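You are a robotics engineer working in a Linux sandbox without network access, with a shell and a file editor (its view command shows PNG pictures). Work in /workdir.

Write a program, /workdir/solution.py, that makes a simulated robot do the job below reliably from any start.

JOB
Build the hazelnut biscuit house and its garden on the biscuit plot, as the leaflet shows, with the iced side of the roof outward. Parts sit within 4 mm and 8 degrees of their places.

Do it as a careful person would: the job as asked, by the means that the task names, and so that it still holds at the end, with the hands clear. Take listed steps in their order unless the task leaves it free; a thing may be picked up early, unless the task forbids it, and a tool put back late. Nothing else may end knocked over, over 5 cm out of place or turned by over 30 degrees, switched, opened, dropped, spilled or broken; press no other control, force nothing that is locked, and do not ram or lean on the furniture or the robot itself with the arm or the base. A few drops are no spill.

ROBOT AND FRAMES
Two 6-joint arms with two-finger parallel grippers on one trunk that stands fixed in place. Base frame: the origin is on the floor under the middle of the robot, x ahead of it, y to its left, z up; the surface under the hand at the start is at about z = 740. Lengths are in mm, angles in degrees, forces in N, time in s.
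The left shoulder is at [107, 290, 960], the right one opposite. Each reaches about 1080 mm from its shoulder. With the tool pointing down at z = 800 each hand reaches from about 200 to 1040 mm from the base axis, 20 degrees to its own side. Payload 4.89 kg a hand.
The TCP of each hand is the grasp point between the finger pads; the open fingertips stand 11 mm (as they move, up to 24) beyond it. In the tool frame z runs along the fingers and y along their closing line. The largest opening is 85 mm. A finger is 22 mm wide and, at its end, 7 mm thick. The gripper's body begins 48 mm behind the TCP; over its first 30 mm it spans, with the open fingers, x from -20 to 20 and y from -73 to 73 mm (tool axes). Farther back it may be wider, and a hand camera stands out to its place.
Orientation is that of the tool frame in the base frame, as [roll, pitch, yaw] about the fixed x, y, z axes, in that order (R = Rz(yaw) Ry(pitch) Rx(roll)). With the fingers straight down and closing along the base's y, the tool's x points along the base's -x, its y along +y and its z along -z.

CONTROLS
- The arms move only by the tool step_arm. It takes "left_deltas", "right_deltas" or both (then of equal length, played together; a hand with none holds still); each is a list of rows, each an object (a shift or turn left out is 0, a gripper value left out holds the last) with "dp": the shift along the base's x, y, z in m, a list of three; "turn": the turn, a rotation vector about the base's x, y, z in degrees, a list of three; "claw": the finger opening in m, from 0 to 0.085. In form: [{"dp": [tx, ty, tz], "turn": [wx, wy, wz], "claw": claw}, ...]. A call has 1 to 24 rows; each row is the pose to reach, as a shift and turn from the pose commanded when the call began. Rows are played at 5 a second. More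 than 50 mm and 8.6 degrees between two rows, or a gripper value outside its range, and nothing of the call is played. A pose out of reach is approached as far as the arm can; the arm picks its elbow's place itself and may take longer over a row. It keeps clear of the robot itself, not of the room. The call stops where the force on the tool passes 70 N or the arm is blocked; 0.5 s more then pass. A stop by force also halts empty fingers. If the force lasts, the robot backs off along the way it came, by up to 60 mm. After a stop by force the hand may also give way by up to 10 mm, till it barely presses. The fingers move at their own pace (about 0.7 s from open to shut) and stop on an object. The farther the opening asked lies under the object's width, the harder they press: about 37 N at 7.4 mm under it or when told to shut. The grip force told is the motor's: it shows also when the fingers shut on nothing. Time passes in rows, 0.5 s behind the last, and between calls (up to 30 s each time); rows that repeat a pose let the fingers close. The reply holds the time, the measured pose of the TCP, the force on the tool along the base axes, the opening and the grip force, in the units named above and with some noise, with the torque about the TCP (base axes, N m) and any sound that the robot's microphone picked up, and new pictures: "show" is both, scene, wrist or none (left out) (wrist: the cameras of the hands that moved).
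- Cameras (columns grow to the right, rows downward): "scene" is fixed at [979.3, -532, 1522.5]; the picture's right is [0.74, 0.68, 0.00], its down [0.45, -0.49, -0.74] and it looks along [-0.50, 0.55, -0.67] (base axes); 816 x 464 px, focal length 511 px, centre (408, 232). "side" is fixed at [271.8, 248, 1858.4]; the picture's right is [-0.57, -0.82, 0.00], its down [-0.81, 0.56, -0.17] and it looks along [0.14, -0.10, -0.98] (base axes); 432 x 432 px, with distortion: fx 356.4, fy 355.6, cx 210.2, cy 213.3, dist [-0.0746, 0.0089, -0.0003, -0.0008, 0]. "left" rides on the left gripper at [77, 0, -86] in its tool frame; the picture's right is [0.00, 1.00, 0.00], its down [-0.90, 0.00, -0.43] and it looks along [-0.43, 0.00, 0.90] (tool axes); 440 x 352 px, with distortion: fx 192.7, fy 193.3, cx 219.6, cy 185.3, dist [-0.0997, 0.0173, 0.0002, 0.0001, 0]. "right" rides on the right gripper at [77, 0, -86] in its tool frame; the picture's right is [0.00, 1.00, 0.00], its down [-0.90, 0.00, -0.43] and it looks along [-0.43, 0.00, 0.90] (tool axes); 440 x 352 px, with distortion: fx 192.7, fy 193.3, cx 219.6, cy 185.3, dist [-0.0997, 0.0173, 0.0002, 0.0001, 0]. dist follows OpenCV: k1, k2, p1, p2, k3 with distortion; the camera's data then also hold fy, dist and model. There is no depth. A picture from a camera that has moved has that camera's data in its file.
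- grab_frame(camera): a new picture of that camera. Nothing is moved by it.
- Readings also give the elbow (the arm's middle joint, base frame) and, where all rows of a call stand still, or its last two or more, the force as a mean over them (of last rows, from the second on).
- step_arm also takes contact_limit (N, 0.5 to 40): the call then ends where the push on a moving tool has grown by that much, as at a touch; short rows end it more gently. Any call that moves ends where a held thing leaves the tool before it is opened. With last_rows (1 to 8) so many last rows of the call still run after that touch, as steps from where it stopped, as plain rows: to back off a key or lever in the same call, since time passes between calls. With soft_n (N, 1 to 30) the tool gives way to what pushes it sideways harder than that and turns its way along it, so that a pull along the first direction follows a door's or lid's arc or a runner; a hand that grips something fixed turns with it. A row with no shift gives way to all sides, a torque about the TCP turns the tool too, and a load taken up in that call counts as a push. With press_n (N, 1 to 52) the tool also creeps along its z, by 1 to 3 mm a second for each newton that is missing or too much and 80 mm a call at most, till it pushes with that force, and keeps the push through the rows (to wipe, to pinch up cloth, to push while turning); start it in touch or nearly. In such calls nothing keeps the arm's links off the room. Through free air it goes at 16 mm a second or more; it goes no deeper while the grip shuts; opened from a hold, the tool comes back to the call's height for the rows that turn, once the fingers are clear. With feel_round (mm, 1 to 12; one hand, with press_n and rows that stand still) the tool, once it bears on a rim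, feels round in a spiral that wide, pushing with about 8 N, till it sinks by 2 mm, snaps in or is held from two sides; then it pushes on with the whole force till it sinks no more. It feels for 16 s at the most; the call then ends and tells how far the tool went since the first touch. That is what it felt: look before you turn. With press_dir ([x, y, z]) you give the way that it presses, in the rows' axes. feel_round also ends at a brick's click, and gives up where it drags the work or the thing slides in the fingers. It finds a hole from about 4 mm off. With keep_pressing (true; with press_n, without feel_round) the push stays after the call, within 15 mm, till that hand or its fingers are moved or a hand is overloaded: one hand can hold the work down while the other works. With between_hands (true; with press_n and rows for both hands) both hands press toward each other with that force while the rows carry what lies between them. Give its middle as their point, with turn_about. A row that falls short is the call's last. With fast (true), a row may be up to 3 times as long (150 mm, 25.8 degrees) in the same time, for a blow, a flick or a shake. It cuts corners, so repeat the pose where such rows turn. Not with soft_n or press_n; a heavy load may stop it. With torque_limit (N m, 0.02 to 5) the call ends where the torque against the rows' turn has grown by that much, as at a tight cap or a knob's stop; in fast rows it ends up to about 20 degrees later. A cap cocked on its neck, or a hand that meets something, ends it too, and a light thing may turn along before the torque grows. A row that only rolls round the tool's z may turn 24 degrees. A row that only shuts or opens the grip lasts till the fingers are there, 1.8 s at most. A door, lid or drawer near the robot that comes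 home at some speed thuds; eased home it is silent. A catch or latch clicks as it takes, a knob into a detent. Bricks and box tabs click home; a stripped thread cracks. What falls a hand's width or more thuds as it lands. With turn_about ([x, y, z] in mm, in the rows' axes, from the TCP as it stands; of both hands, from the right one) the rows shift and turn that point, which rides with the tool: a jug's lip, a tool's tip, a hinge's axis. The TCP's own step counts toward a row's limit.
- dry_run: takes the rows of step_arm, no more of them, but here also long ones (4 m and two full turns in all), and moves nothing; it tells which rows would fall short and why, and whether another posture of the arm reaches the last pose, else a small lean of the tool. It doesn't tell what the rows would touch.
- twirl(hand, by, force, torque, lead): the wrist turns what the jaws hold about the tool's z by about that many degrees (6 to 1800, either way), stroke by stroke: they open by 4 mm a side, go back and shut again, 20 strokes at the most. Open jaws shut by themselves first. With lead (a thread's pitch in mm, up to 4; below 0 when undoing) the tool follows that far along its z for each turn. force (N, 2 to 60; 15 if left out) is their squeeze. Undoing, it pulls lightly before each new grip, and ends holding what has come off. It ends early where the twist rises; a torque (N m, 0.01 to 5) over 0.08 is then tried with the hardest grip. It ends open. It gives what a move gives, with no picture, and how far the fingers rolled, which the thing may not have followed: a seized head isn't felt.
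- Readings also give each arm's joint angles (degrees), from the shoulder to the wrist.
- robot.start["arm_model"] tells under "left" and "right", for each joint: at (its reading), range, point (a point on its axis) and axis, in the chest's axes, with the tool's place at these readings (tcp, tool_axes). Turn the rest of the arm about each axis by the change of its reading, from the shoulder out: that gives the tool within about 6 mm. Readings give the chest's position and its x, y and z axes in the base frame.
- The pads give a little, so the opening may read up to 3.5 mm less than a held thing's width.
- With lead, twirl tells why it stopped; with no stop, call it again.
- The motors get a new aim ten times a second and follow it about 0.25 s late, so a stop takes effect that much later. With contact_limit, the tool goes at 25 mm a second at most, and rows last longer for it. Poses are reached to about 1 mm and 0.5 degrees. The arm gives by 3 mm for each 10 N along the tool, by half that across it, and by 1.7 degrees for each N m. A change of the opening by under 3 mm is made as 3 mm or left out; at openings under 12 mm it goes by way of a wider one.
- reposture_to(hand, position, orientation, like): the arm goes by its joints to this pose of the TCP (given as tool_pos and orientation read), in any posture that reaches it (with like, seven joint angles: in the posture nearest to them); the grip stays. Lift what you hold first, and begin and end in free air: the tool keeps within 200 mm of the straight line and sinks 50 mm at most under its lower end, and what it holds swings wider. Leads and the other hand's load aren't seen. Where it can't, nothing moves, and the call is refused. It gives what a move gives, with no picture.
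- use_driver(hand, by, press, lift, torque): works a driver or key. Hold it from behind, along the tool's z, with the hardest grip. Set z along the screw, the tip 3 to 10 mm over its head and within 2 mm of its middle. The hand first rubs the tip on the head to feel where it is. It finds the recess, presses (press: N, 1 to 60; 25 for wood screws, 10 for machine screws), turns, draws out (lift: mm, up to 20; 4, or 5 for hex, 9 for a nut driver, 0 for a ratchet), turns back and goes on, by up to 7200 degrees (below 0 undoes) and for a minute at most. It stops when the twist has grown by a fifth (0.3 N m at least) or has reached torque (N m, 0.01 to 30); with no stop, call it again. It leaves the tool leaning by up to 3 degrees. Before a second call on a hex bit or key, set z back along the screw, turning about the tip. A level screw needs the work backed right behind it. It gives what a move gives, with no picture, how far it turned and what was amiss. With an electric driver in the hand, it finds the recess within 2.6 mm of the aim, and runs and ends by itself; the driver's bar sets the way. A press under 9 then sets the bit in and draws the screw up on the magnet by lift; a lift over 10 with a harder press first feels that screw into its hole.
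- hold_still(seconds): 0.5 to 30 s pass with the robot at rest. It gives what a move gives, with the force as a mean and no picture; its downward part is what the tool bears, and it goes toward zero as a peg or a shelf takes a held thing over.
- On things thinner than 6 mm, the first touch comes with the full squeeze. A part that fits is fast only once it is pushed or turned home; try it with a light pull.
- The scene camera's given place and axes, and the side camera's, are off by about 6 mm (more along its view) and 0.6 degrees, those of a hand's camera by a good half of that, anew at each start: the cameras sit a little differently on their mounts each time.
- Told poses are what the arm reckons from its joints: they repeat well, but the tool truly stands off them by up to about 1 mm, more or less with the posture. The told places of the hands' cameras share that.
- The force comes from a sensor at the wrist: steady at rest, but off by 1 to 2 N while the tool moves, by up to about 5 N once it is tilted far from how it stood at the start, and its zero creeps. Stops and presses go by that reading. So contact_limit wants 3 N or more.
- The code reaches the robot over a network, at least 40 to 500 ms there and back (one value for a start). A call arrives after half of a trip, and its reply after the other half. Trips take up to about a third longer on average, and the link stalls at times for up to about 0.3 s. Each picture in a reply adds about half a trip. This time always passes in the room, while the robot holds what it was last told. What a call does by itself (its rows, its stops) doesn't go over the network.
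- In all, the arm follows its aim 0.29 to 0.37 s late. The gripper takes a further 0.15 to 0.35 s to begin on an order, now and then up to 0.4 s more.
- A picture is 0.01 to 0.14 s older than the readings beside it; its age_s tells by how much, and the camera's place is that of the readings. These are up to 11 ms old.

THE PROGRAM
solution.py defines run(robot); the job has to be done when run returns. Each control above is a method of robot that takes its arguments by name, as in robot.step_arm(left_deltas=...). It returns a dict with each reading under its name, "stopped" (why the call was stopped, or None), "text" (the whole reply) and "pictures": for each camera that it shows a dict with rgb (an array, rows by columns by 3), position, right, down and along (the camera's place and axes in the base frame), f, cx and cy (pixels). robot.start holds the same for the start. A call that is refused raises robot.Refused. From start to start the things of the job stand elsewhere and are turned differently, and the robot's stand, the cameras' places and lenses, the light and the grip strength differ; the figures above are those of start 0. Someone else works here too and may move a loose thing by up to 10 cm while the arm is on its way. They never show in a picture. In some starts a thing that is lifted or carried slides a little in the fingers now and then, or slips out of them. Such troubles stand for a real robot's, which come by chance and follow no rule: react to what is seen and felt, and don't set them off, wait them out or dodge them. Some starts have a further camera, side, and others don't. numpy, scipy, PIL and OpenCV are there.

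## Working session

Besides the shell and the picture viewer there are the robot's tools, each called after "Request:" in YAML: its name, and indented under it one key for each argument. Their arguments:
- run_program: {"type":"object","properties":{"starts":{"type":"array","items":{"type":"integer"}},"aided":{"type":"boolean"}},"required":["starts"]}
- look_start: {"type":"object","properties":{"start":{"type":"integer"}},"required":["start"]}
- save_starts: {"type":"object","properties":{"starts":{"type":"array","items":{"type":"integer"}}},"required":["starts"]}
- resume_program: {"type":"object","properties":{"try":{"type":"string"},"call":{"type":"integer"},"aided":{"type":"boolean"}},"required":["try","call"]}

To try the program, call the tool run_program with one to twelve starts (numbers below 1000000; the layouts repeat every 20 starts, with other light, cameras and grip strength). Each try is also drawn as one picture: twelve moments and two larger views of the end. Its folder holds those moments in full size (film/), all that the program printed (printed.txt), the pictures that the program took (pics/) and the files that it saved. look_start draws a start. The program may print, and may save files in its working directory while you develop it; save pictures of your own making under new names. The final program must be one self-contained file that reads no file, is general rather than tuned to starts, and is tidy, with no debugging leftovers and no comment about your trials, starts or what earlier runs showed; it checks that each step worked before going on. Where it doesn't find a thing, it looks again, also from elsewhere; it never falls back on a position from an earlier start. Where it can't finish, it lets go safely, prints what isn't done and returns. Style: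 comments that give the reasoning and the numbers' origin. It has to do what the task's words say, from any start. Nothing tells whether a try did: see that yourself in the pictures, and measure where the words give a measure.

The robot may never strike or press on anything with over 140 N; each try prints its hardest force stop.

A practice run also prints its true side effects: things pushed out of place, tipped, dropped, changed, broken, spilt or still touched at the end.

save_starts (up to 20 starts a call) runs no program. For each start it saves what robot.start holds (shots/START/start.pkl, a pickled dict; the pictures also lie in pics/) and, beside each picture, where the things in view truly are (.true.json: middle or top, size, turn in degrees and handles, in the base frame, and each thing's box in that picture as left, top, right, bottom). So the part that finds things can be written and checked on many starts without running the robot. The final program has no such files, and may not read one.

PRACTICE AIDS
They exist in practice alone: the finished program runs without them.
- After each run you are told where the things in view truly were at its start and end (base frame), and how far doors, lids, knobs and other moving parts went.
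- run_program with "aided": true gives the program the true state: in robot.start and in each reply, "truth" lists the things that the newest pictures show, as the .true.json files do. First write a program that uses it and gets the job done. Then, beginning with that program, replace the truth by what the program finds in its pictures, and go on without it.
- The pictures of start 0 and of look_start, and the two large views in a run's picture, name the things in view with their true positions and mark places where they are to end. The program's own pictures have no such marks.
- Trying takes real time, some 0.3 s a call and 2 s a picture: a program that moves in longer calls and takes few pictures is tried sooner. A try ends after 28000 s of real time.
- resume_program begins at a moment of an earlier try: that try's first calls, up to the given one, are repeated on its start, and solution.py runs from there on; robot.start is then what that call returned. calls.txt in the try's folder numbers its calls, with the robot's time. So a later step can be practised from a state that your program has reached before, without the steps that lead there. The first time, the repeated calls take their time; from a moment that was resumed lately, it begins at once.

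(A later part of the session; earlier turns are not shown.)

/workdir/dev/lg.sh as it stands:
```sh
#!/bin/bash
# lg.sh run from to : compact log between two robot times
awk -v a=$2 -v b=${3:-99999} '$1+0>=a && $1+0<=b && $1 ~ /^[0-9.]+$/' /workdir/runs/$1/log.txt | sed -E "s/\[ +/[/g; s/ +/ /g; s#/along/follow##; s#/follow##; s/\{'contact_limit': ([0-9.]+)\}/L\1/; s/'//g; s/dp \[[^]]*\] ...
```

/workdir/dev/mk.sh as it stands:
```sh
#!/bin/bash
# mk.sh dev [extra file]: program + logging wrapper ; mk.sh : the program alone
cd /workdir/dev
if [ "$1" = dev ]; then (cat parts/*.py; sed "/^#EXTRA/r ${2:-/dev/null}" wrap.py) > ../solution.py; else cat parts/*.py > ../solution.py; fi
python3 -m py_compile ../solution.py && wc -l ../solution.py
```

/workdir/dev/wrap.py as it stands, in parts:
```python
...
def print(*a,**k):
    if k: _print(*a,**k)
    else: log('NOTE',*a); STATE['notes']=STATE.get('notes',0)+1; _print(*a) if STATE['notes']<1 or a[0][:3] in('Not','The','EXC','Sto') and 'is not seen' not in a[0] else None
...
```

Request:
run_program:
  starts: [204,301,305,308,309,311,312,313,314,315,319,323]

```text
start 204: the program ran to its end; ended at 1165 s after 719 calls; force stops 0; side effects: none; picture: runs/042_start204/film.png
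truly, at the start (base frame, mm): biscuit plot middle [536.0, -92.0, 750.0], turned -175.0 degrees; biscuit wall middle [380.0, -381.0, 785.0], turned -81.0 degrees; window gable middle [632.0, -342.0, 808.0], turned -81.0 degrees; roof panel middle [532.0, -358.0, 796.0], turned 76.0 degrees; fir tree foot middle [580.0, 286.0, 775.0], turned -92.0 degrees; fir tree crown middle [631.0, 284.0, 786.0], turned -92.0 degrees; gate post middle [429.0, 321.0, 776.0], turned -92.0 degrees; biscuit wall middle [431.0, -373.0, 785.0], turned -81.0 degrees; doorway gable middle [582.0, -350.0, 808.0], turned -81.0 degrees; roof panel middle [481.0, -365.0, 796.0], turned 76.0 degrees; fir tree foot middle [577.0, 186.0, 775.0], turned -92.0 degrees; fir tree crown middle [628.0, 184.0, 786.0], turned -92.0 degrees; gate post middle [378.0, 323.0, 776.0], turned -92.0 degrees; biscuit fence middle [529.0, 288.0, 768.0], turned -92.0 degrees; biscuit fence middle [526.0, 188.0, 768.0], turned -92.0 degrees; biscuit fence middle [478.0, 289.0, 768.0], turned -92.0 degrees
truly, at the end (base frame, mm): biscuit plot middle [536.0, -92.0, 750.0], turned -175.0 degrees; biscuit wall middle [585.0, -104.0, 788.0], turned -85.0 degrees; window gable middle [542.0, -153.0, 820.0], turned 5.0 degrees; roof panel middle [577.0, -105.0, 847.0], turned -175.0 degrees; fir tree foot middle [652.0, -143.0, 779.0], turned -176.0 degrees; fir tree crown middle [653.0, -143.0, 798.0], turned -85.0 degrees; gate post middle [553.0, 10.0, 778.0], turned -85.0 degrees; biscuit wall middle [490.0, -111.0, 788.0], turned -85.0 degrees; doorway gable middle [534.0, -62.0, 820.0], turned 5.0 degrees; roof panel middle [500.0, -110.0, 847.0], turned 5.0 degrees; fir tree foot middle [429.0, -160.0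, 779.0], turned -176.0 degrees; fir tree crown middle [428.0, -160.0, 798.0], turned -86.0 degrees; gate post middle [502.0, 6.0, 778.0], turned -76.0 degrees; biscuit fence middle [665.0, -47.0, 771.0], turned -86.0 degrees; biscuit fence middle [613.0, 15.0, 771.0], turned -176.0 degrees; biscuit fence middle [402.0, -67.0, 771.0], turned -85.0 degrees
The house and its garden are built.

start 301: the program ran to its end; ended at 997 s after 596 calls; force stops 0; side effects: none; picture: runs/042_start301/film.png
truly, at the start (base frame, mm): biscuit plot middle [471.0, 86.0, 750.0], turned -96.0 degrees; biscuit wall middle [328.0, -214.0, 785.0], turned -96.0 degrees; window gable middle [582.0, -240.0, 808.0], turned -96.0 degrees; roof panel middle [480.0, -230.0, 796.0], turned 61.0 degrees; fir tree foot middle [525.0, 435.0, 775.0], turned -90.0 degrees; fir tree crown middle [576.0, 435.0, 786.0], turned -90.0 degrees; gate post middle [372.0, 465.0, 776.0], turned -90.0 degrees; biscuit wall middle [379.0, -219.0, 785.0], turned -96.0 degrees; doorway gable middle [531.0, -235.0, 808.0], turned -96.0 degrees; roof panel middle [430.0, -225.0, 796.0], turned 61.0 degrees; fir tree foot middle [525.0, 335.0, 775.0], turned -90.0 degrees; fir tree crown middle [576.0, 335.0, 786.0], turned -90.0 degrees; gate post middle [321.0, 465.0, 776.0], turned -90.0 degrees; biscuit fence middle [474.0, 435.0, 768.0], turned -90.0 degrees; biscuit fence middle [474.0, 335.0, 768.0], turned -90.0 degrees; biscuit fence middle [423.0, 435.0, 768.0], turned -90.0 degrees
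truly, at the end (base frame, mm): biscuit plot middle [471.0, 86.0, 750.0], turned -96.0 degrees; biscuit wall middle [490.0, 133.0, 788.0], turned 174.0 degrees; window gable middle [531.0, 81.0, 820.0], turned -96.0 degrees; roof panel middle [489.0, 124.0, 847.0], turned -96.0 degrees; fir tree foot middle [542.0, 192.0, 779.0], turned -96.0 degrees; fir tree crown middle [542.0, 193.0, 798.0], turned -6.0 degrees; gate post middle [374.0, 122.0, 778.0], turned -95.0 degrees; biscuit wall middle [481.0, 37.0, 788.0], turned 174.0 degrees; doorway gable middle [440.0, 91.0, 820.0], turned -96.0 degrees; roof panel middle [481.0, 48.0, 846.0], turned 84.0 degrees; fir tree foot middle [520.0, -31.0, 779.0], turned -96.0 degrees; fir tree crown middle [520.0, -30.0, 798.0], turned -6.0 degrees; gate post middle [369.0, 70.0, 778.0], turned 129.0 degrees; biscuit fence middle [450.0, 221.0, 771.0], turned -6.0 degrees; biscuit fence middle [364.0, 11.0, 771.0], turned -96.0 degrees; biscuit fence middle [424.0, -42.0, 771.0], turned 174.0 degrees
The house and its garden are built.

start 305: the program ran to its end; ended at 845 s after 542 calls; force stops 0; side effects: none; picture: runs/042_start305/film.png
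truly, at the start (base frame, mm): biscuit plot middle [687.0, -68.0, 750.0], turned -96.0 degrees; biscuit wall middle [520.0, -381.0, 785.0], turned -86.0 degrees; window gable middle [774.0, -365.0, 808.0], turned -86.0 degrees; roof panel middle [672.0, -371.0, 796.0], turned 71.0 degrees; fir tree foot middle [725.0, 285.0, 775.0], turned -90.0 degrees; fir tree crown middle [776.0, 285.0, 786.0], turned -90.0 degrees; gate post middle [572.0, 315.0, 776.0], turned -90.0 degrees; biscuit wall middle [571.0, -378.0, 785.0], turned -86.0 degrees; doorway gable middle [723.0, -368.0, 808.0], turned -86.0 degrees; roof panel middle [622.0, -374.0, 796.0], turned 71.0 degrees; fir tree foot middle [725.0, 185.0, 775.0], turned -90.0 degrees; fir tree crown middle [776.0, 185.0, 786.0], turned -90.0 degrees; gate post middle [521.0, 315.0, 776.0], turned -90.0 degrees; biscuit fence middle [674.0, 285.0, 768.0], turned -90.0 degrees; biscuit fence middle [674.0, 185.0, 768.0], turned -90.0 degrees; biscuit fence middle [623.0, 285.0, 768.0], turned -90.0 degrees
truly, at the end (base frame, mm): biscuit plot middle [687.0, -68.0, 750.0], turned -96.0 degrees; biscuit wall middle [706.0, -22.0, 788.0], turned -6.0 degrees; window gable middle [747.0, -73.0, 820.0], turned -96.0 degrees; roof panel middle [704.0, -30.0, 847.0], turned -96.0 degrees; fir tree foot middle [758.0, 37.0, 779.0], turned -96.0 degrees; fir tree crown middle [758.0, 37.0, 798.0], turned -6.0 degrees; gate post middle [590.0, -33.0, 778.0], turned -95.0 degrees; biscuit wall middle [696.0, -117.0, 788.0], turned -6.0 degrees; doorway gable middle [655.0, -64.0, 820.0], turned -96.0 degrees; roof panel middle [697.0, -107.0, 847.0], turned 84.0 degrees; fir tree foot middle [736.0, -186.0, 779.0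], turned -96.0 degrees; fir tree crown middle [736.0, -187.0, 798.0], turned -6.0 degrees; gate post middle [585.0, -85.0, 778.0], turned -141.0 degrees; biscuit fence middle [665.0, 66.0, 771.0], turned -6.0 degrees; biscuit fence middle [579.0, -143.0, 771.0], turned -96.0 degrees; biscuit fence middle [640.0, -197.0, 771.0], turned 174.0 degrees
The house and its garden are built.

start 308: the program ran to its end; ended at 973 s after 587 calls; force stops 0; side effects: none; picture: runs/042_start308/film.png
truly, at the start (base frame, mm): biscuit plot middle [590.0, 32.0, 750.0], turned -85.0 degrees; biscuit wall middle [479.0, -290.0, 785.0], turned -86.0 degrees; window gable middle [733.0, -271.0, 808.0], turned -86.0 degrees; roof panel middle [632.0, -279.0, 796.0], turned 71.0 degrees; fir tree foot middle [685.0, 389.0, 775.0], turned -94.0 degrees; fir tree crown middle [736.0, 385.0, 786.0], turned -94.0 degrees; gate post middle [535.0, 430.0, 776.0], turned -94.0 degrees; biscuit wall middle [530.0, -286.0, 785.0], turned -86.0 degrees; doorway gable middle [682.0, -275.0, 808.0], turned -86.0 degrees; roof panel middle [581.0, -282.0, 796.0], turned 71.0 degrees; fir tree foot middle [677.0, 289.0, 775.0], turned -94.0 degrees; fir tree crown middle [728.0, 285.0, 786.0], turned -94.0 degrees; gate post middle [484.0, 434.0, 776.0], turned -94.0 degrees; biscuit fence middle [634.0, 392.0, 768.0], turned -94.0 degrees; biscuit fence middle [627.0, 293.0, 768.0], turned -94.0 degrees; biscuit fence middle [583.0, 396.0, 768.0], turned -94.0 degrees
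truly, at the end (base frame, mm): biscuit plot middle [590.0, 32.0, 750.0], turned -85.0 degrees; biscuit wall middle [601.0, 82.0, 788.0], turned -175.0 degrees; window gable middle [652.0, 39.0, 820.0], turned -85.0 degrees; roof panel middle [610.0, -3.0, 847.0], turned 95.0 degrees; fir tree foot middle [640.0, 150.0, 779.0], turned -84.0 degrees; fir tree crown middle [640.0, 150.0, 798.0], turned -174.0 degrees; gate post middle [493.0, -3.0, 778.0], turned -175.0 degrees; biscuit wall middle [610.0, -13.0, 788.0], turned -175.0 degrees; doorway gable middle [560.0, 31.0, 820.0], turned -85.0 degrees; roof panel middle [602.0, 73.0, 847.0], turned -85.0 degrees; fir tree foot middle [661.0, -74.0, 779.0], turned -84.0 degrees; fir tree crown middle [661.0, -73.0, 798.0], turned -174.0 degrees; gate post middle [488.0, 49.0, 778.0], turned -175.0 degrees; biscuit fence middle [483.0, 107.0, 771.0], turned -84.0 degrees; biscuit fence middle [499.0, -62.0, 771.0], turned -84.0 degrees; biscuit fence middle [544.0, 161.0, 771.0], turned -174.0 degrees
The house and its garden are built.

start 309: the program ran to its end; ended at 1012 s after 575 calls; force stops 0; side effects: none; picture: runs/042_start309/film.png
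truly, at the start (base frame, mm): biscuit plot middle [498.0, -70.0, 750.0], turned -90.0 degrees; biscuit wall middle [369.0, -391.0, 785.0], turned -89.0 degrees; window gable middle [624.0, -385.0, 808.0], turned -89.0 degrees; roof panel middle [522.0, -387.0, 796.0], turned 68.0 degrees; fir tree foot middle [574.0, 285.0, 775.0], turned -90.0 degrees; fir tree crown middle [625.0, 285.0, 786.0], turned -90.0 degrees; gate post middle [421.0, 315.0, 776.0], turned -90.0 degrees; biscuit wall middle [420.0, -389.0, 785.0], turned -89.0 degrees; doorway gable middle [573.0, -386.0, 808.0], turned -89.0 degrees; roof panel middle [471.0, -388.0, 796.0], turned 68.0 degrees; fir tree foot middle [574.0, 185.0, 775.0], turned -90.0 degrees; fir tree crown middle [625.0, 185.0, 786.0], turned -90.0 degrees; gate post middle [370.0, 315.0, 776.0], turned -90.0 degrees; biscuit fence middle [523.0, 285.0, 768.0], turned -90.0 degrees; biscuit fence middle [523.0, 185.0, 768.0], turned -90.0 degrees; biscuit fence middle [472.0, 285.0, 768.0], turned -90.0 degrees
truly, at the end (base frame, mm): biscuit plot middle [498.0, -70.0, 750.0], turned -90.0 degrees; biscuit wall middle [512.0, -21.0, 788.0], turned 0.0 degrees; window gable middle [558.0, -69.0, 820.0], turned -90.0 degrees; roof panel middle [513.0, -30.0, 847.0], turned -90.0 degrees; fir tree foot middle [559.0, 42.0, 779.0], turned -90.0 degrees; fir tree crown middle [559.0, 42.0, 798.0], turned 0.0 degrees; gate post middle [398.0, -44.0, 778.0], turned -135.0 degrees; biscuit wall middle [512.0, -117.0, 788.0], turned 0.0 degrees; doorway gable middle [466.0, -68.0, 820.0], turned -90.0 degrees; roof panel middle [511.0, -107.0, 847.0], turned 90.0 degrees; fir tree foot middle [558.0, -182.0, 779.0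], turned -90.0 degrees; fir tree crown middle [558.0, -182.0, 798.0], turned -1.0 degrees; gate post middle [398.0, -96.0, 778.0], turned -136.0 degrees; biscuit fence middle [399.0, 16.0, 771.0], turned -90.0 degrees; biscuit fence middle [399.0, -155.0, 771.0], turned -90.0 degrees; biscuit fence middle [464.0, 63.0, 771.0], turned 0.0 degrees
The house and its garden are built.

start 311: the program ran to its end; ended at 895 s after 504 calls; force stops 0; side effects: none; picture: runs/042_start311/film.png
truly, at the start (base frame, mm): biscuit plot middle [611.0, -32.0, 750.0], turned -92.0 degrees; biscuit wall middle [420.0, -333.0, 785.0], turned -86.0 degrees; window gable middle [674.0, -314.0, 808.0], turned -86.0 degrees; roof panel middle [572.0, -322.0, 796.0], turned 71.0 degrees; fir tree foot middle [625.0, 335.0, 775.0], turned -90.0 degrees; fir tree crown middle [676.0, 335.0, 786.0], turned -90.0 degrees; gate post middle [472.0, 365.0, 776.0], turned -90.0 degrees; biscuit wall middle [470.0, -330.0, 785.0], turned -86.0 degrees; doorway gable middle [623.0, -318.0, 808.0], turned -86.0 degrees; roof panel middle [521.0, -326.0, 796.0], turned 71.0 degrees; fir tree foot middle [625.0, 235.0, 775.0], turned -90.0 degrees; fir tree crown middle [676.0, 235.0, 786.0], turned -90.0 degrees; gate post middle [421.0, 365.0, 776.0], turned -90.0 degrees; biscuit fence middle [574.0, 335.0, 768.0], turned -90.0 degrees; biscuit fence middle [574.0, 235.0, 768.0], turned -90.0 degrees; biscuit fence middle [523.0, 335.0, 768.0], turned -90.0 degrees
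truly, at the end (base frame, mm): biscuit plot middle [611.0, -32.0, 750.0], turned -92.0 degrees; biscuit wall middle [629.0, 16.0, 788.0], turned -2.0 degrees; window gable middle [673.0, -33.0, 820.0], turned -92.0 degrees; roof panel middle [629.0, 7.0, 847.0], turned -92.0 degrees; fir tree foot middle [675.0, 78.0, 779.0], turned -92.0 degrees; fir tree crown middle [665.0, -146.0, 798.0], turned -3.0 degrees; gate post middle [513.0, -2.0, 778.0], turned -138.0 degrees; biscuit wall middle [625.0, -80.0, 788.0], turned -2.0 degrees; doorway gable middle [581.0, -30.0, 820.0], turned -92.0 degrees; roof panel middle [625.0, -69.0, 847.0], turned 88.0 degrees; fir tree foot middle [666.0, -146.0, 779.0], turned -92.0 degrees; fir tree crown middle [675.0, 78.0, 798.0], turned -2.0 degrees; gate post middle [510.0, -53.0, 778.0], turned -138.0 degrees; biscuit fence middle [581.0, 102.0, 771.0], turned -2.0 degrees; biscuit fence middle [570.0, -162.0, 771.0], turned 178.0 degrees; biscuit fence middle [514.0, 58.0, 771.0], turned -93.0 degrees
The house and its garden are built.

start 312: the program ran to its end; ended at 1533 s after 826 calls; force stops 0; side effects: none; picture: runs/042_start312/film.png
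truly, at the start (base frame, mm): biscuit plot middle [667.0, -44.0, 750.0], turned 177.0 degrees; biscuit wall middle [518.0, -385.0, 785.0], turned -87.0 degrees; window gable middle [772.0, -370.0, 808.0], turned -87.0 degrees; roof panel middle [670.0, -376.0, 796.0], turned 70.0 degrees; fir tree foot middle [725.0, 285.0, 775.0], turned -90.0 degrees; fir tree crown middle [776.0, 285.0, 786.0], turned -90.0 degrees; gate post middle [572.0, 315.0, 776.0], turned -90.0 degrees; biscuit wall middle [569.0, -382.0, 785.0], turned -87.0 degrees; doorway gable middle [721.0, -373.0, 808.0], turned -87.0 degrees; roof panel middle [619.0, -379.0, 796.0], turned 70.0 degrees; fir tree foot middle [725.0, 185.0, 775.0], turned -90.0 degrees; fir tree crown middle [776.0, 185.0, 786.0], turned -90.0 degrees; gate post middle [521.0, 315.0, 776.0], turned -90.0 degrees; biscuit fence middle [674.0, 285.0, 768.0], turned -90.0 degrees; biscuit fence middle [674.0, 185.0, 768.0], turned -90.0 degrees; biscuit fence middle [623.0, 285.0, 768.0], turned -90.0 degrees
truly, at the end (base frame, mm): biscuit plot middle [667.0, -44.0, 750.0], turned 177.0 degrees; biscuit wall middle [714.0, -62.0, 788.0], turned -93.0 degrees; window gable middle [664.0, -105.0, 820.0], turned 177.0 degrees; roof panel middle [705.0, -61.0, 847.0], turned 177.0 degrees; fir tree foot middle [776.0, -109.0, 779.0], turned -3.0 degrees; fir tree crown middle [776.0, -109.0, 798.0], turned -93.0 degrees; gate post middle [699.0, 55.0, 778.0], turned -26.0 degrees; biscuit wall middle [618.0, -56.0, 788.0], turned -93.0 degrees; doorway gable middle [669.0, -13.0, 820.0], turned -3.0 degrees; roof panel middle [628.0, -58.0, 847.0], turned -3.0 degrees; fir tree foot middle [553.0, -97.0, 779.0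], turned 177.0 degrees; fir tree crown middle [552.0, -97.0, 798.0], turned -93.0 degrees; gate post middle [646.0, 57.0, 778.0], turned -93.0 degrees; biscuit fence middle [801.0, -16.0, 771.0], turned -93.0 degrees; biscuit fence middle [758.0, 52.0, 771.0], turned -1.0 degrees; biscuit fence middle [537.0, -2.0, 771.0], turned -93.0 degrees
The house and its garden are built.

start 313: the program ran to its end; ended at 905 s after 531 calls; force stops 0; side effects: none; picture: runs/042_start313/film.png
truly, at the start (base frame, mm): biscuit plot middle [613.0, -87.0, 750.0], turned -89.0 degrees; biscuit wall middle [471.0, -348.0, 785.0], turned -90.0 degrees; window gable middle [726.0, -348.0, 808.0], turned -90.0 degrees; roof panel middle [624.0, -348.0, 796.0], turned 67.0 degrees; fir tree foot middle [673.0, 283.0, 775.0], turned -88.0 degrees; fir tree crown middle [724.0, 285.0, 786.0], turned -88.0 degrees; gate post middle [519.0, 308.0, 776.0], turned -88.0 degrees; biscuit wall middle [522.0, -348.0, 785.0], turned -90.0 degrees; doorway gable middle [675.0, -348.0, 808.0], turned -90.0 degrees; roof panel middle [573.0, -348.0, 796.0], turned 67.0 degrees; fir tree foot middle [677.0, 183.0, 775.0], turned -88.0 degrees; fir tree crown middle [728.0, 185.0, 786.0], turned -88.0 degrees; gate post middle [468.0, 306.0, 776.0], turned -88.0 degrees; biscuit fence middle [622.0, 282.0, 768.0], turned -88.0 degrees; biscuit fence middle [626.0, 182.0, 768.0], turned -88.0 degrees; biscuit fence middle [571.0, 280.0, 768.0], turned -88.0 degrees
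truly, at the end (base frame, mm): biscuit plot middle [613.0, -87.0, 750.0], turned -89.0 degrees; biscuit wall middle [627.0, -38.0, 788.0], turned -179.0 degrees; window gable middle [673.0, -84.0, 820.0], turned -89.0 degrees; roof panel middle [627.0, -47.0, 847.0], turned -89.0 degrees; fir tree foot middle [672.0, 26.0, 779.0], turned -89.0 degrees; fir tree crown middle [671.0, 26.0, 798.0], turned 1.0 degrees; gate post middle [513.0, -62.0, 778.0], turned -134.0 degrees; biscuit wall middle [629.0, -134.0, 788.0], turned -179.0 degrees; doorway gable middle [582.0, -86.0, 820.0], turned -89.0 degrees; roof panel middle [629.0, -124.0, 847.0], turned 91.0 degrees; fir tree foot middle [676.0, -198.0, 779.0], turned -89.0 degrees; fir tree crown middle [675.0, -199.0, 798.0], turned 1.0 degrees; gate post middle [514.0, -114.0, 778.0], turned -134.0 degrees; biscuit fence middle [512.0, -3.0, 771.0], turned -89.0 degrees; biscuit fence middle [516.0, -173.0, 771.0], turned -89.0 degrees; biscuit fence middle [581.0, -220.0, 771.0], turned -179.0 degrees
The house and its garden are built.

start 314: the program ran to its end; ended at 790 s after 489 calls; force stops 0; side effects: none; picture: runs/042_start314/film.png
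truly, at the start (base frame, mm): biscuit plot middle [548.0, 77.0, 750.0], turned -93.0 degrees; biscuit wall middle [430.0, -212.0, 785.0], turned -89.0 degrees; window gable middle [685.0, -208.0, 808.0], turned -89.0 degrees; roof panel middle [583.0, -210.0, 796.0], turned 68.0 degrees; fir tree foot middle [625.0, 431.0, 775.0], turned -89.0 degrees; fir tree crown middle [676.0, 431.0, 786.0], turned -89.0 degrees; gate post middle [472.0, 459.0, 776.0], turned -89.0 degrees; biscuit wall middle [481.0, -211.0, 785.0], turned -89.0 degrees; doorway gable middle [634.0, -209.0, 808.0], turned -89.0 degrees; roof panel middle [532.0, -210.0, 796.0], turned 68.0 degrees; fir tree foot middle [627.0, 331.0, 775.0], turned -89.0 degrees; fir tree crown middle [678.0, 331.0, 786.0], turned -89.0 degrees; gate post middle [421.0, 458.0, 776.0], turned -89.0 degrees; biscuit fence middle [574.0, 430.0, 768.0], turned -89.0 degrees; biscuit fence middle [576.0, 330.0, 768.0], turned -89.0 degrees; biscuit fence middle [523.0, 429.0, 768.0], turned -89.0 degrees
truly, at the end (base frame, mm): biscuit plot middle [548.0, 77.0, 750.0], turned -93.0 degrees; biscuit wall middle [566.0, 124.0, 788.0], turned -4.0 degrees; window gable middle [609.0, 74.0, 820.0], turned -93.0 degrees; roof panel middle [566.0, 115.0, 847.0], turned -94.0 degrees; fir tree foot middle [614.0, 186.0, 779.0], turned -93.0 degrees; fir tree crown middle [614.0, 186.0, 798.0], turned -3.0 degrees; gate post middle [450.0, 108.0, 778.0], turned -93.0 degrees; biscuit wall middle [560.0, 28.0, 788.0], turned -4.0 degrees; doorway gable middle [517.0, 80.0, 820.0], turned -93.0 degrees; roof panel middle [561.0, 39.0, 847.0], turned 86.0 degrees; fir tree foot middle [602.0, -39.0, 779.0], turned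 -93.0 degrees; fir tree crown middle [602.0, -39.0, 798.0], turned -3.0 degrees; gate post middle [446.0, 56.0, 778.0], turned -93.0 degrees; biscuit fence middle [453.0, 168.0, 771.0], turned -93.0 degrees; biscuit fence middle [444.0, -3.0, 771.0], turned -93.0 degrees; biscuit fence middle [521.0, 211.0, 771.0], turned -3.0 degrees
The house and its garden are built.

start 315: the program ran to its end; ended at 1090 s after 546 calls; force stops 0; side effects: none; picture: runs/042_start315/film.png
truly, at the start (base frame, mm): biscuit plot middle [487.0, -57.0, 750.0], turned -93.0 degrees; biscuit wall middle [385.0, -404.0, 785.0], turned -75.0 degrees; window gable middle [632.0, -340.0, 808.0], turned -75.0 degrees; roof panel middle [533.0, -366.0, 796.0], turned 81.0 degrees; fir tree foot middle [575.0, 285.0, 775.0], turned -90.0 degrees; fir tree crown middle [626.0, 285.0, 786.0], turned -90.0 degrees; gate post middle [422.0, 315.0, 776.0], turned -90.0 degrees; biscuit wall middle [434.0, -391.0, 785.0], turned -75.0 degrees; doorway gable middle [582.0, -353.0, 808.0], turned -75.0 degrees; roof panel middle [484.0, -378.0, 796.0], turned 81.0 degrees; fir tree foot middle [575.0, 185.0, 775.0], turned -90.0 degrees; fir tree crown middle [626.0, 185.0, 786.0], turned -90.0 degrees; gate post middle [371.0, 315.0, 776.0], turned -90.0 degrees; biscuit fence middle [524.0, 285.0, 768.0], turned -90.0 degrees; biscuit fence middle [524.0, 185.0, 768.0], turned -90.0 degrees; biscuit fence middle [473.0, 285.0, 768.0], turned -90.0 degrees
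truly, at the end (base frame, mm): biscuit plot middle [487.0, -57.0, 750.0], turned -93.0 degrees; biscuit wall middle [505.0, -11.0, 788.0], turned -3.0 degrees; window gable middle [549.0, -60.0, 820.0], turned -93.0 degrees; roof panel middle [500.0, -96.0, 847.0], turned 87.0 degrees; fir tree foot middle [553.0, 52.0, 779.0], turned -93.0 degrees; fir tree crown middle [552.0, 53.0, 798.0], turned -3.0 degrees; gate post middle [386.0, -78.0, 778.0], turned -138.0 degrees; biscuit wall middle [500.0, -106.0, 788.0], turned -3.0 degrees; doorway gable middle [457.0, -55.0, 820.0], turned -93.0 degrees; roof panel middle [504.0, -19.0, 847.0], turned -93.0 degrees; fir tree foot middle [542.0, -172.0, 779.0], turned -93.0 degrees; fir tree crown middle [542.0, -172.0, 798.0], turned -3.0 degrees; gate post middle [389.0, -26.0, 778.0], turned -138.0 degrees; biscuit fence middle [392.0, 32.0, 771.0], turned -93.0 degrees; biscuit fence middle [383.0, -137.0, 771.0], turned -93.0 degrees; biscuit fence middle [459.0, 77.0, 771.0], turned -3.0 degrees
The house and its garden are built.

start 319: the program ran to its end; ended at 896 s after 560 calls; force stops 0; side effects: none; picture: runs/042_start319/film.png
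truly, at the start (base frame, mm): biscuit plot middle [601.0, -24.0, 750.0], turned -89.0 degrees; biscuit wall middle [433.0, -372.0, 785.0], turned -73.0 degrees; window gable middle [677.0, -298.0, 808.0], turned -73.0 degrees; roof panel middle [580.0, -328.0, 796.0], turned 84.0 degrees; fir tree foot middle [625.0, 335.0, 775.0], turned -90.0 degrees; fir tree crown middle [676.0, 335.0, 786.0], turned -90.0 degrees; gate post middle [472.0, 365.0, 776.0], turned -90.0 degrees; biscuit wall middle [482.0, -357.0, 785.0], turned -73.0 degrees; doorway gable middle [629.0, -313.0, 808.0], turned -73.0 degrees; roof panel middle [531.0, -343.0, 796.0], turned 84.0 degrees; fir tree foot middle [625.0, 235.0, 775.0], turned -90.0 degrees; fir tree crown middle [676.0, 235.0, 786.0], turned -90.0 degrees; gate post middle [421.0, 365.0, 776.0], turned -90.0 degrees; biscuit fence middle [574.0, 335.0, 768.0], turned -90.0 degrees; biscuit fence middle [574.0, 235.0, 768.0], turned -90.0 degrees; biscuit fence middle [523.0, 335.0, 768.0], turned -90.0 degrees
truly, at the end (base frame, mm): biscuit plot middle [602.0, -24.0, 750.0], turned -89.0 degrees; biscuit wall middle [615.0, 25.0, 788.0], turned 1.0 degrees; window gable middle [662.0, -22.0, 820.0], turned -89.0 degrees; roof panel middle [615.0, 16.0, 847.0], turned -89.0 degrees; fir tree foot middle [660.0, 89.0, 779.0], turned -89.0 degrees; fir tree crown middle [660.0, 89.0, 798.0], turned -179.0 degrees; gate post middle [501.0, 0.0, 778.0], turned -134.0 degrees; biscuit wall middle [618.0, -71.0, 788.0], turned 1.0 degrees; doorway gable middle [570.0, -23.0, 820.0], turned -89.0 degrees; roof panel middle [618.0, -61.0, 847.0], turned 91.0 degrees; fir tree foot middle [664.0, -135.0, 779.0], turned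 -89.0 degrees; fir tree crown middle [665.0, -135.0, 798.0], turned -179.0 degrees; gate post middle [502.0, -52.0, 778.0], turned -134.0 degrees; biscuit fence middle [565.0, 107.0, 771.0], turned -179.0 degrees; biscuit fence middle [570.0, -157.0, 771.0], turned -179.0 degrees; biscuit fence middle [500.0, 59.0, 771.0], turned -89.0 degrees
The house and its garden are built.

start 323: the program ran to its end; ended at 792 s after 520 calls; force stops 0; side effects: none; picture: runs/042_start323/film.png
truly, at the start (base frame, mm): biscuit plot middle [515.0, -68.0, 750.0], turned -97.0 degrees; biscuit wall middle [370.0, -409.0, 785.0], turned -82.0 degrees; window gable middle [623.0, -375.0, 808.0], turned -82.0 degrees; roof panel middle [521.0, -389.0, 796.0], turned 74.0 degrees; fir tree foot middle [575.0, 285.0, 775.0], turned -90.0 degrees; fir tree crown middle [626.0, 285.0, 786.0], turned -90.0 degrees; gate post middle [422.0, 315.0, 776.0], turned -90.0 degrees; biscuit wall middle [420.0, -402.0, 785.0], turned -82.0 degrees; doorway gable middle [572.0, -382.0, 808.0], turned -82.0 degrees; roof panel middle [471.0, -395.0, 796.0], turned 74.0 degrees; fir tree foot middle [575.0, 185.0, 775.0], turned -90.0 degrees; fir tree crown middle [626.0, 185.0, 786.0], turned -90.0 degrees; gate post middle [371.0, 315.0, 776.0], turned -90.0 degrees; biscuit fence middle [524.0, 285.0, 768.0], turned -90.0 degrees; biscuit fence middle [524.0, 185.0, 768.0], turned -90.0 degrees; biscuit fence middle [473.0, 285.0, 768.0], turned -90.0 degrees
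truly, at the end (base frame, mm): biscuit plot middle [515.0, -68.0, 750.0], turned -97.0 degrees; biscuit wall middle [536.0, -22.0, 788.0], turned -7.0 degrees; window gable middle [576.0, -75.0, 820.0], turned -98.0 degrees; roof panel middle [535.0, -31.0, 847.0], turned -97.0 degrees; fir tree foot middle [588.0, 37.0, 779.0], turned -97.0 degrees; fir tree crown middle [588.0, 37.0, 798.0], turned -6.0 degrees; gate post middle [419.0, -30.0, 778.0], turned -142.0 degrees; biscuit wall middle [524.0, -118.0, 788.0], turned -7.0 degrees; doorway gable middle [484.0, -63.0, 820.0], turned -97.0 degrees; roof panel middle [524.0, -107.0, 847.0], turned 83.0 degrees; fir tree foot middle [561.0, -186.0, 779.0], turned -96.0 degrees; fir tree crown middle [560.0, -186.0, 798.0], turned -6.0 degrees; gate post middle [413.0, -81.0, 778.0], turned -142.0 degrees; biscuit fence middle [426.0, 29.0, 771.0], turned -97.0 degrees; biscuit fence middle [406.0, -139.0, 771.0], turned -97.0 degrees; biscuit fence middle [497.0, 67.0, 771.0], turned -7.0 degrees
The house and its garden are built.
```

```bash
cd /workdir/dev; python notes.py '042*' | grep -v ":$" | cut -c1-260; python - <<'E'
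import cv2,glob
im=cv2.imread('/workdir/runs/042_start312/film.png'); print(im.shape)
im=cv2.imread(sorted(glob.glob('/workdir/runs/042_start312/film/*'))[-1]); print(im.shape)
E
```

```text
042_start204
407 chimney: NOGRIP
740 right side fence: SLIP F100(z768 y0.2)
1005 right gate post: SLIP F131(z776 y0.0) The house and its garden are built
042_start301
914 right gate post: The house and its garden are built
042_start305
785 right gate post: The house and its garden are built
042_start308
583 right fir crown: The left roof panel AMISS F92(z846 y0.7)
896 right gate post: The house and its garden are built
042_start309
925 right gate post: The house and its garden are built
042_start311
821 right gate post: The house and its garden are built
042_start312
265 window gable: SLIP F43(z765 y1.0) Rr54.5/0.5,
1238 left gate post: SLIP F135(z754 y0.5) Rl12.0/-0.5,
1441 right gate post: The house and its garden are built
042_start313
838 right gate post: The house and its garden are built
042_start314
730 right gate post: The house and its garden are built
042_start315
1005 right gate post: The house and its garden are built
042_start319
823 right gate post: The house and its garden are built
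042_start323
733 right gate post: The house and its garden are built
(1000, 1280, 3)
(400, 640, 3)
```

View /workdir/runs/042_start312/film.png

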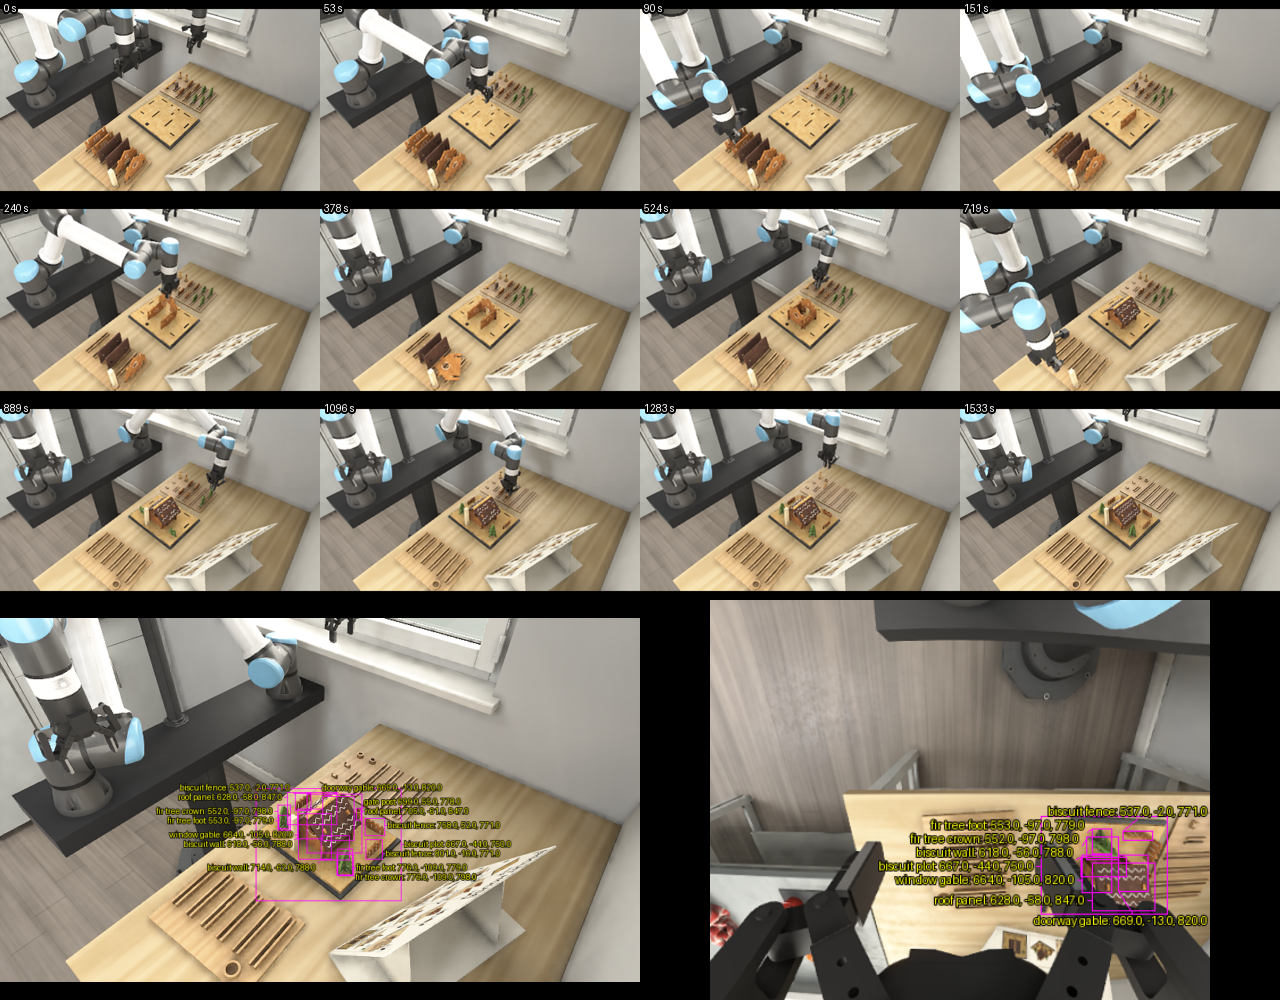

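```bash
cd /workdir/dev; cat rs.py; W=150 ./lg.sh 042_start204 407 470 | head -40; python rs.py 041s204:65 3
```

```text
# rs.py case [n steps] : builds a program that goes on from a recorded picture
import sys,base64,zlib,os
from dv import *
r,i=sys.argv[1].split(':'); i=int(i); r=r.replace('s','_start'); E=retint(Ev(r)); e=E.ev[i]; n=int(sys.argv[2]) if len(sys.argv)>2 else 1
blob=base64.b85encode(zlib.compress(pickle.dumps(dict(state=e['state'],step=e['step'],readings=e['readings'],model=E.start['arm_model'])))).decode()
open('ex_resume.py','w').write('''import base64,zlib
SAVED=pickle.loads(zlib.decompress(base64.b85decode(%r)))
_init=Arms.__init__
def init(b,robot):
    robot.start={**SAVED['readings'],**robot.start,'arm_model':SAVED['model']}; _init(b,robot)
Arms.__init__=init
def survey(b):
    st=SAVED['state']; sc=b.scene; sc.plot=st['plot']; sc.racks=list(st['racks'])
    sc.built={[x for x in STEPS if x.name==k][0]:v for k,v in st['built'].items()}
    sc.packed=[[part(*x) for x in p] for p in st['packed']]; sc.loose=[Body(x[0],SHAPES[x[0].replace('junk ','')],x[1]) for x in st['loose']]; sc.lost=[part(*x) for x in st['lost']][:1]
    for h,m,t,l in zip(b.hands,st['mounts'],st['tints'],st['loads']): h.mount=m; h.tint=t; h.load=l and part(*l); h.home=h.pose
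    b.hands[1].rest_at(np.clip(sc.boards()[:,1].max()+65,390,430))
    k=[x.name for x in STEPS].index(SAVED['step']); STEPS[:]=[x for j,x in enumerate(STEPS) if x in sc.built or k<=j<k+%d]; STATE['step']=SAVED['step']
Eyes.survey=survey
'''%(blob,n))
os.system('./mk.sh dev ex_resume.py'); print(r,'call',e['call'])
 407.9 #258 picture 55 left build/close_views/views/view
 407.9 icing 0.15
 407.9 icing 0.15
 407.9 ===== chimney
 407.9 #259 l travel 18 -> [350.1 420.2 1100.4] [179.9 0.2 -179.9] F [-0.8 -0.2 0.4] w 85.1 0.0 
 414.4 #261 r views 13 -> [580.4 -488.6 929.8] [-179.8 -0.1 98.9] F [-0.6 0.4 0.4] w 31.9 0.0 
 417.9 #262 picture 56 right seize/close_views/views/view
 417.9 #264 r views 5 -> [669.4 -474.8 929.6] [179.8 0.1 98.9] F [-0.4 0.4 0. ] w 31.9 0.0 
 420.0 #265 picture 57 right seize/close_views/views/view
 420.0 #266 r travel 5 -> [618.9 -446.3 909.6] [179.8 0.1 98.9] F [-0.2 0.1 0.5] w 31.9 0.0 
 422.0 #267 r close_on/feel 11 L4 -> [619.8 -446.4 868.7] [-179.9 0.5 98.9] F [0.2 0.3 0.3] w 31.9 0.0 
 425.0 #268 r grip/fingers 2 -> [619.8 -446.4 868.8] [-179.9 0.5 98.9] F [0.2 0.5 0.4] w 18.1 1.3 
 426.6 #269 r grip/fingers 2 -> [619.8 -446.4 868.8] [-180. 0.5 98.9] F [0.3 0.5 0.3] w 24.9 0.0 
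 427.9 #270 r grip/fingers 2 -> [619.8 -446.4 868.8] [-179.9 0.5 98.9] F [0.1 0.7 0. ] w 18.1 1.6 
 429.5 #271 r grip/fingers 2 -> [619.8 -446.5 868.8] [-179.9 0.5 98.9] F [0.2 0.8 0.3] w 24.9 0.1 
 431.1 #272 r grip/fingers 2 -> [619.8 -446.5 868.8] [-179.9 0.5 98.9] F [0. 0.5 0.2] w 22.8 0.0 
 433.3 #273 r grip/fingers 2 -> [619.8 -446.5 868.8] [-179.9 0.5 98.9] F [0.1 0.7 0.2] w 24.9 0.0 
 435.2 #274 r grip/fingers 2 -> [619.8 -446.5 868.8] [-179.9 0.5 98.9] F [0.2 0.5 0.3] w 17.3 0.4 
 436.7 #275 r close_on/fingers 2 -> [619.8 -446.5 868.8] [-179.9 0.5 98.9] F [0.2 0.5 0.4] w 31.9 0.0 
 438.3 #276 r straight 4 -> [618.6 -446.3 909.4] [179.4 0.3 98.9] F [0. 0.6 -0.6] w 31.9 0.0 
 439.9 !!!!! TROUBLE the chimney was not gripped
 439.9 NOTE Chimney: the chimney was not gripped.
 439.9 #277 r free_hands/fingers 2 -> [618.6 -446.3 909.4] [179.4 0.3 98.9] F [-0.2 0.5 -0.6] w 37.2 0.0 
 441.2 #279 r straight 9 -> [617.9 -446. 994.9] [179.4 0.3 98.9] F [0.3 0.3 -0.5] w 37.2 0.1 
 444.0 ===== chimney
 444.0 #281 r views 14 -> [647.7 -397.5 928.9] [180. -0.2 -171.5] F [-0.1 0.4 0.2] w 31.9 0.1 
 449.0 #282 picture 58 right seize/close_views/views/view
 449.0 #284 r views 5 -> [660.6 -486.4 929.9] [-180. -0.2 -171. ] F [-0.4 0.8 -0.1] w 31.9 0.1 
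 451.1 #285 picture 59 right seize/close_views/views/view
 451.1 #286 r travel 5 -> [618.7 -446.2 909.2] [-179.7 0.3 -171. ] F [0. 0.3 0.2] w 31.9 0.0 
 453.2 #287 r close_on/feel 11 L4 -> [619.4 -447.3 868.9] [179.8 0.4 -171.5] F [-0.1 0.6 0.6] w 31.9 0.1 
 456.2 #288 r grip/fingers 2 -> [619.4 -447.3 869. ] [179.8 0.4 -171.5] F [-0.1 0.5 0.4] w 18.1 1.6 
 457.7 #289 r grip/fingers 2 -> [619.4 -447.3 869. ] [179.8 0.4 -171.5] F [-0.1 0.4 0.5] w 24.9 0.1 
 459.1 #290 r grip/fingers 2 -> [619.4 -447.3 869. ] [179.8 0.4 -171.5] F [0. 0.3 0.5] w 18.1 2.1 
 460.4 #291 r straight 5 -> [619. -447.2 914.4] [179.8 0.4 -171.6] F [0.3 0.3 -0.8] w 18.1 1.7 
 462.2 #292 r bring 22 -> [512.5 -194.3 919. ] [-179.9 0.2 94.5] F [0.1 0.6 0. ] w 18.1 1.9 
 467.7 #293 picture 60 right run/work/build/view
 467.7 #294 r insert/feel 19 L3 -> [512.1 -196.8 879.8] [-179.9 0.2 94.5] F [0.1 0. -0.2] w 18.1 2.1 TOUCH 17
2641 ../solution.py
041_start204 call 317
```

```bash
cd /workdir/dev; sed -n 225,256p parts/40_arm.py; grep -E "#27[0-5] " /workdir/runs/042_start204/log.txt | cut -c1-260; sed -n '270,276p' /workdir/runs/042_start204/calls.txt | cut -c1-300; cat ck.py
```

```text
    def straight(self, *poses, speed=100.0, claw=None):
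        self.along([self.stance()] + [self.stance(pose) for pose in poses], speed, claw)

    def feel(self, *legs, limit=4.0):
        """Goes straight to each (pose, speed) till it touches something; True if it got through untouched.

        A stop takes 0.3 s and the arm pushes back with 3.3 N a millimetre, so each 10 mm/s
        may add 10 N to the limit.
        """
        rows = [self.pose]
        for goal, speed in legs:
            start = rows[-1]
            by, spin = between(start, goal)
            count = int(max(np.linalg.norm(by) / (speed * ROW_TIME), np.linalg.norm(spin) / 2)) + 1
            rows += [moved(start, by * k / count, spin * k / count) for k in range(1, count + 1)]
        return self.follow(rows[1:], contact_limit=limit)

    def fingers(self, claw):
        """Sets the opening; whatever was held no longer counts as held."""
        self.load = None
        for _ in range(3):                          # a part that the pads touch and lose ends the call early
            if self.follow([self.pose] * 2, claw):
                return

    def view(self, picture=None):
        picture = picture or self.robot.grab_frame(camera=self.side)["pictures"][self.side]
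        return View(picture, self.mount, [(self.pose, self.opening)], self.tint)


def viewpoint(target, distance, heading=0.0, lean=(0, 0), above=18.0):
    """The tool pose that has a target in the clear upper part of its camera's picture."""
    pose = stance_poses([0, 0, 0, *lean, heading])[0]
  427.9    #270 r grip/fingers/follow 2 dp [0. 0. 0.]  -> [ 619.8 -446.4  868.8] [-179.9    0.5   98.9] F [0.1 0.7 0. ] w 18.1 1.6  
  429.5    #271 r grip/fingers/follow 2 dp [0. 0. 0.]  -> [ 619.8 -446.5  868.8] [-179.9    0.5   98.9] F [0.2 0.8 0.3] w 24.9 0.1  
  431.1    #272 r grip/fingers/follow 2 dp [0. 0. 0.]  -> [ 619.8 -446.5  868.8] [-179.9    0.5   98.9] F [0.  0.5 0.2] w 22.8 0.0  
  433.3    #273 r grip/fingers/follow 2 dp [0. 0. 0.]  -> [ 619.8 -446.5  868.8] [-179.9    0.5   98.9] F [0.1 0.7 0.2] w 24.9 0.0  
  435.2    #274 r grip/fingers/follow 2 dp [0. 0. 0.]  -> [ 619.8 -446.5  868.8] [-179.9    0.5   98.9] F [0.2 0.5 0.3] w 17.3 0.4  
  436.7    #275 r close_on/fingers/follow 2 dp [0. 0. 0.]  -> [ 619.8 -446.5  868.8] [-179.9    0.5   98.9] F [0.2 0.5 0.4] w 31.9 0.0  
270 429.5 s step_arm
271 431.1 s step_arm
272 433.3 s step_arm
273 435.2 s step_arm
274 436.7 s step_arm
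275 438.3 s step_arm
276 439.9 s step_arm
# ck.py run... : hardest squeeze, robot time, notes
import sys,glob,re
for r in sys.argv[1:]:
  for d in sorted(glob.glob('/workdir/runs/'+r)):
    sq=[];F=0;step='';hard=[]
    for l in open(d+'/log.txt'):
        m=re.search(r'===== (.*)',l)
        if m: step=m.group(1)
        m=re.search(r'F \[(.*?)\] w (\S+) (\S+)',l)
        if m:
            f=sum(float(x)**2 for x in m.group(1).split())**.5; s=float(m.group(3))
            if s>14 or f>16: hard.append((step,round(s),round(f)))
    out={}
    for st,s,f in hard: out[st]=(max(out.get(st,(0,0))[0],s),max(out.get(st,(0,0))[1],f))
    print(d.split('/')[-1],out)
```

Request:
resume_program:
  try: "041_start204"
  call: 317

```text
start 204: the program ran to its end; ended at 995 s after 278 calls; force stops 0; side effects: none; picture: runs/043_start204/film.png
truly, at the start (base frame, mm): biscuit plot middle [536.0, -92.0, 750.0], turned -175.0 degrees; biscuit wall middle [380.0, -381.0, 785.0], turned -81.0 degrees; window gable middle [632.0, -342.0, 808.0], turned -81.0 degrees; roof panel middle [532.0, -358.0, 796.0], turned 76.0 degrees; fir tree foot middle [580.0, 286.0, 775.0], turned -92.0 degrees; fir tree crown middle [631.0, 284.0, 786.0], turned -92.0 degrees; gate post middle [429.0, 321.0, 776.0], turned -92.0 degrees; biscuit wall middle [431.0, -373.0, 785.0], turned -81.0 degrees; doorway gable middle [582.0, -350.0, 808.0], turned -81.0 degrees; roof panel middle [481.0, -365.0, 796.0], turned 76.0 degrees; fir tree foot middle [577.0, 186.0, 775.0], turned -92.0 degrees; fir tree crown middle [628.0, 184.0, 786.0], turned -92.0 degrees; gate post middle [378.0, 323.0, 776.0], turned -92.0 degrees; biscuit fence middle [529.0, 288.0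, 768.0], turned -92.0 degrees; biscuit fence middle [526.0, 188.0, 768.0], turned -92.0 degrees; biscuit fence middle [478.0, 289.0, 768.0], turned -92.0 degrees
truly, at the end (base frame, mm): biscuit plot middle [536.0, -92.0, 750.0], turned -175.0 degrees; biscuit wall middle [585.0, -104.0, 788.0], turned -85.0 degrees; window gable middle [542.0, -153.0, 820.0], turned 4.0 degrees; roof panel middle [576.0, -105.0, 846.0], turned -175.0 degrees; fir tree foot middle [429.0, -160.0, 779.0], turned 4.0 degrees; fir tree crown middle [652.0, -142.0, 798.0], turned -85.0 degrees; gate post middle [428.0, 321.0, 776.0], turned -92.0 degrees; biscuit wall middle [490.0, -111.0, 788.0], turned -85.0 degrees; doorway gable middle [534.0, -61.0, 820.0], turned 4.0 degrees; roof panel middle [500.0, -110.0, 847.0], turned 5.0 degrees; fir tree foot middle [653.0, -143.0, 779.0], turned 5.0 degrees; fir tree crown middle [628.0, 184.0, 786.0], turned -92.0 degrees; gate post middle [377.0, 323.0, 776.0], turned -92.0 degrees; biscuit fence middle [529.0, 288.0, 768.0], turned -92.0 degrees; biscuit fence middle [526.0, 188.0, 768.0], turned -92.0 degrees; biscuit fence middle [478.0, 289.0, 768.0], turned -92.0 degrees
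The house and its garden are built.
```

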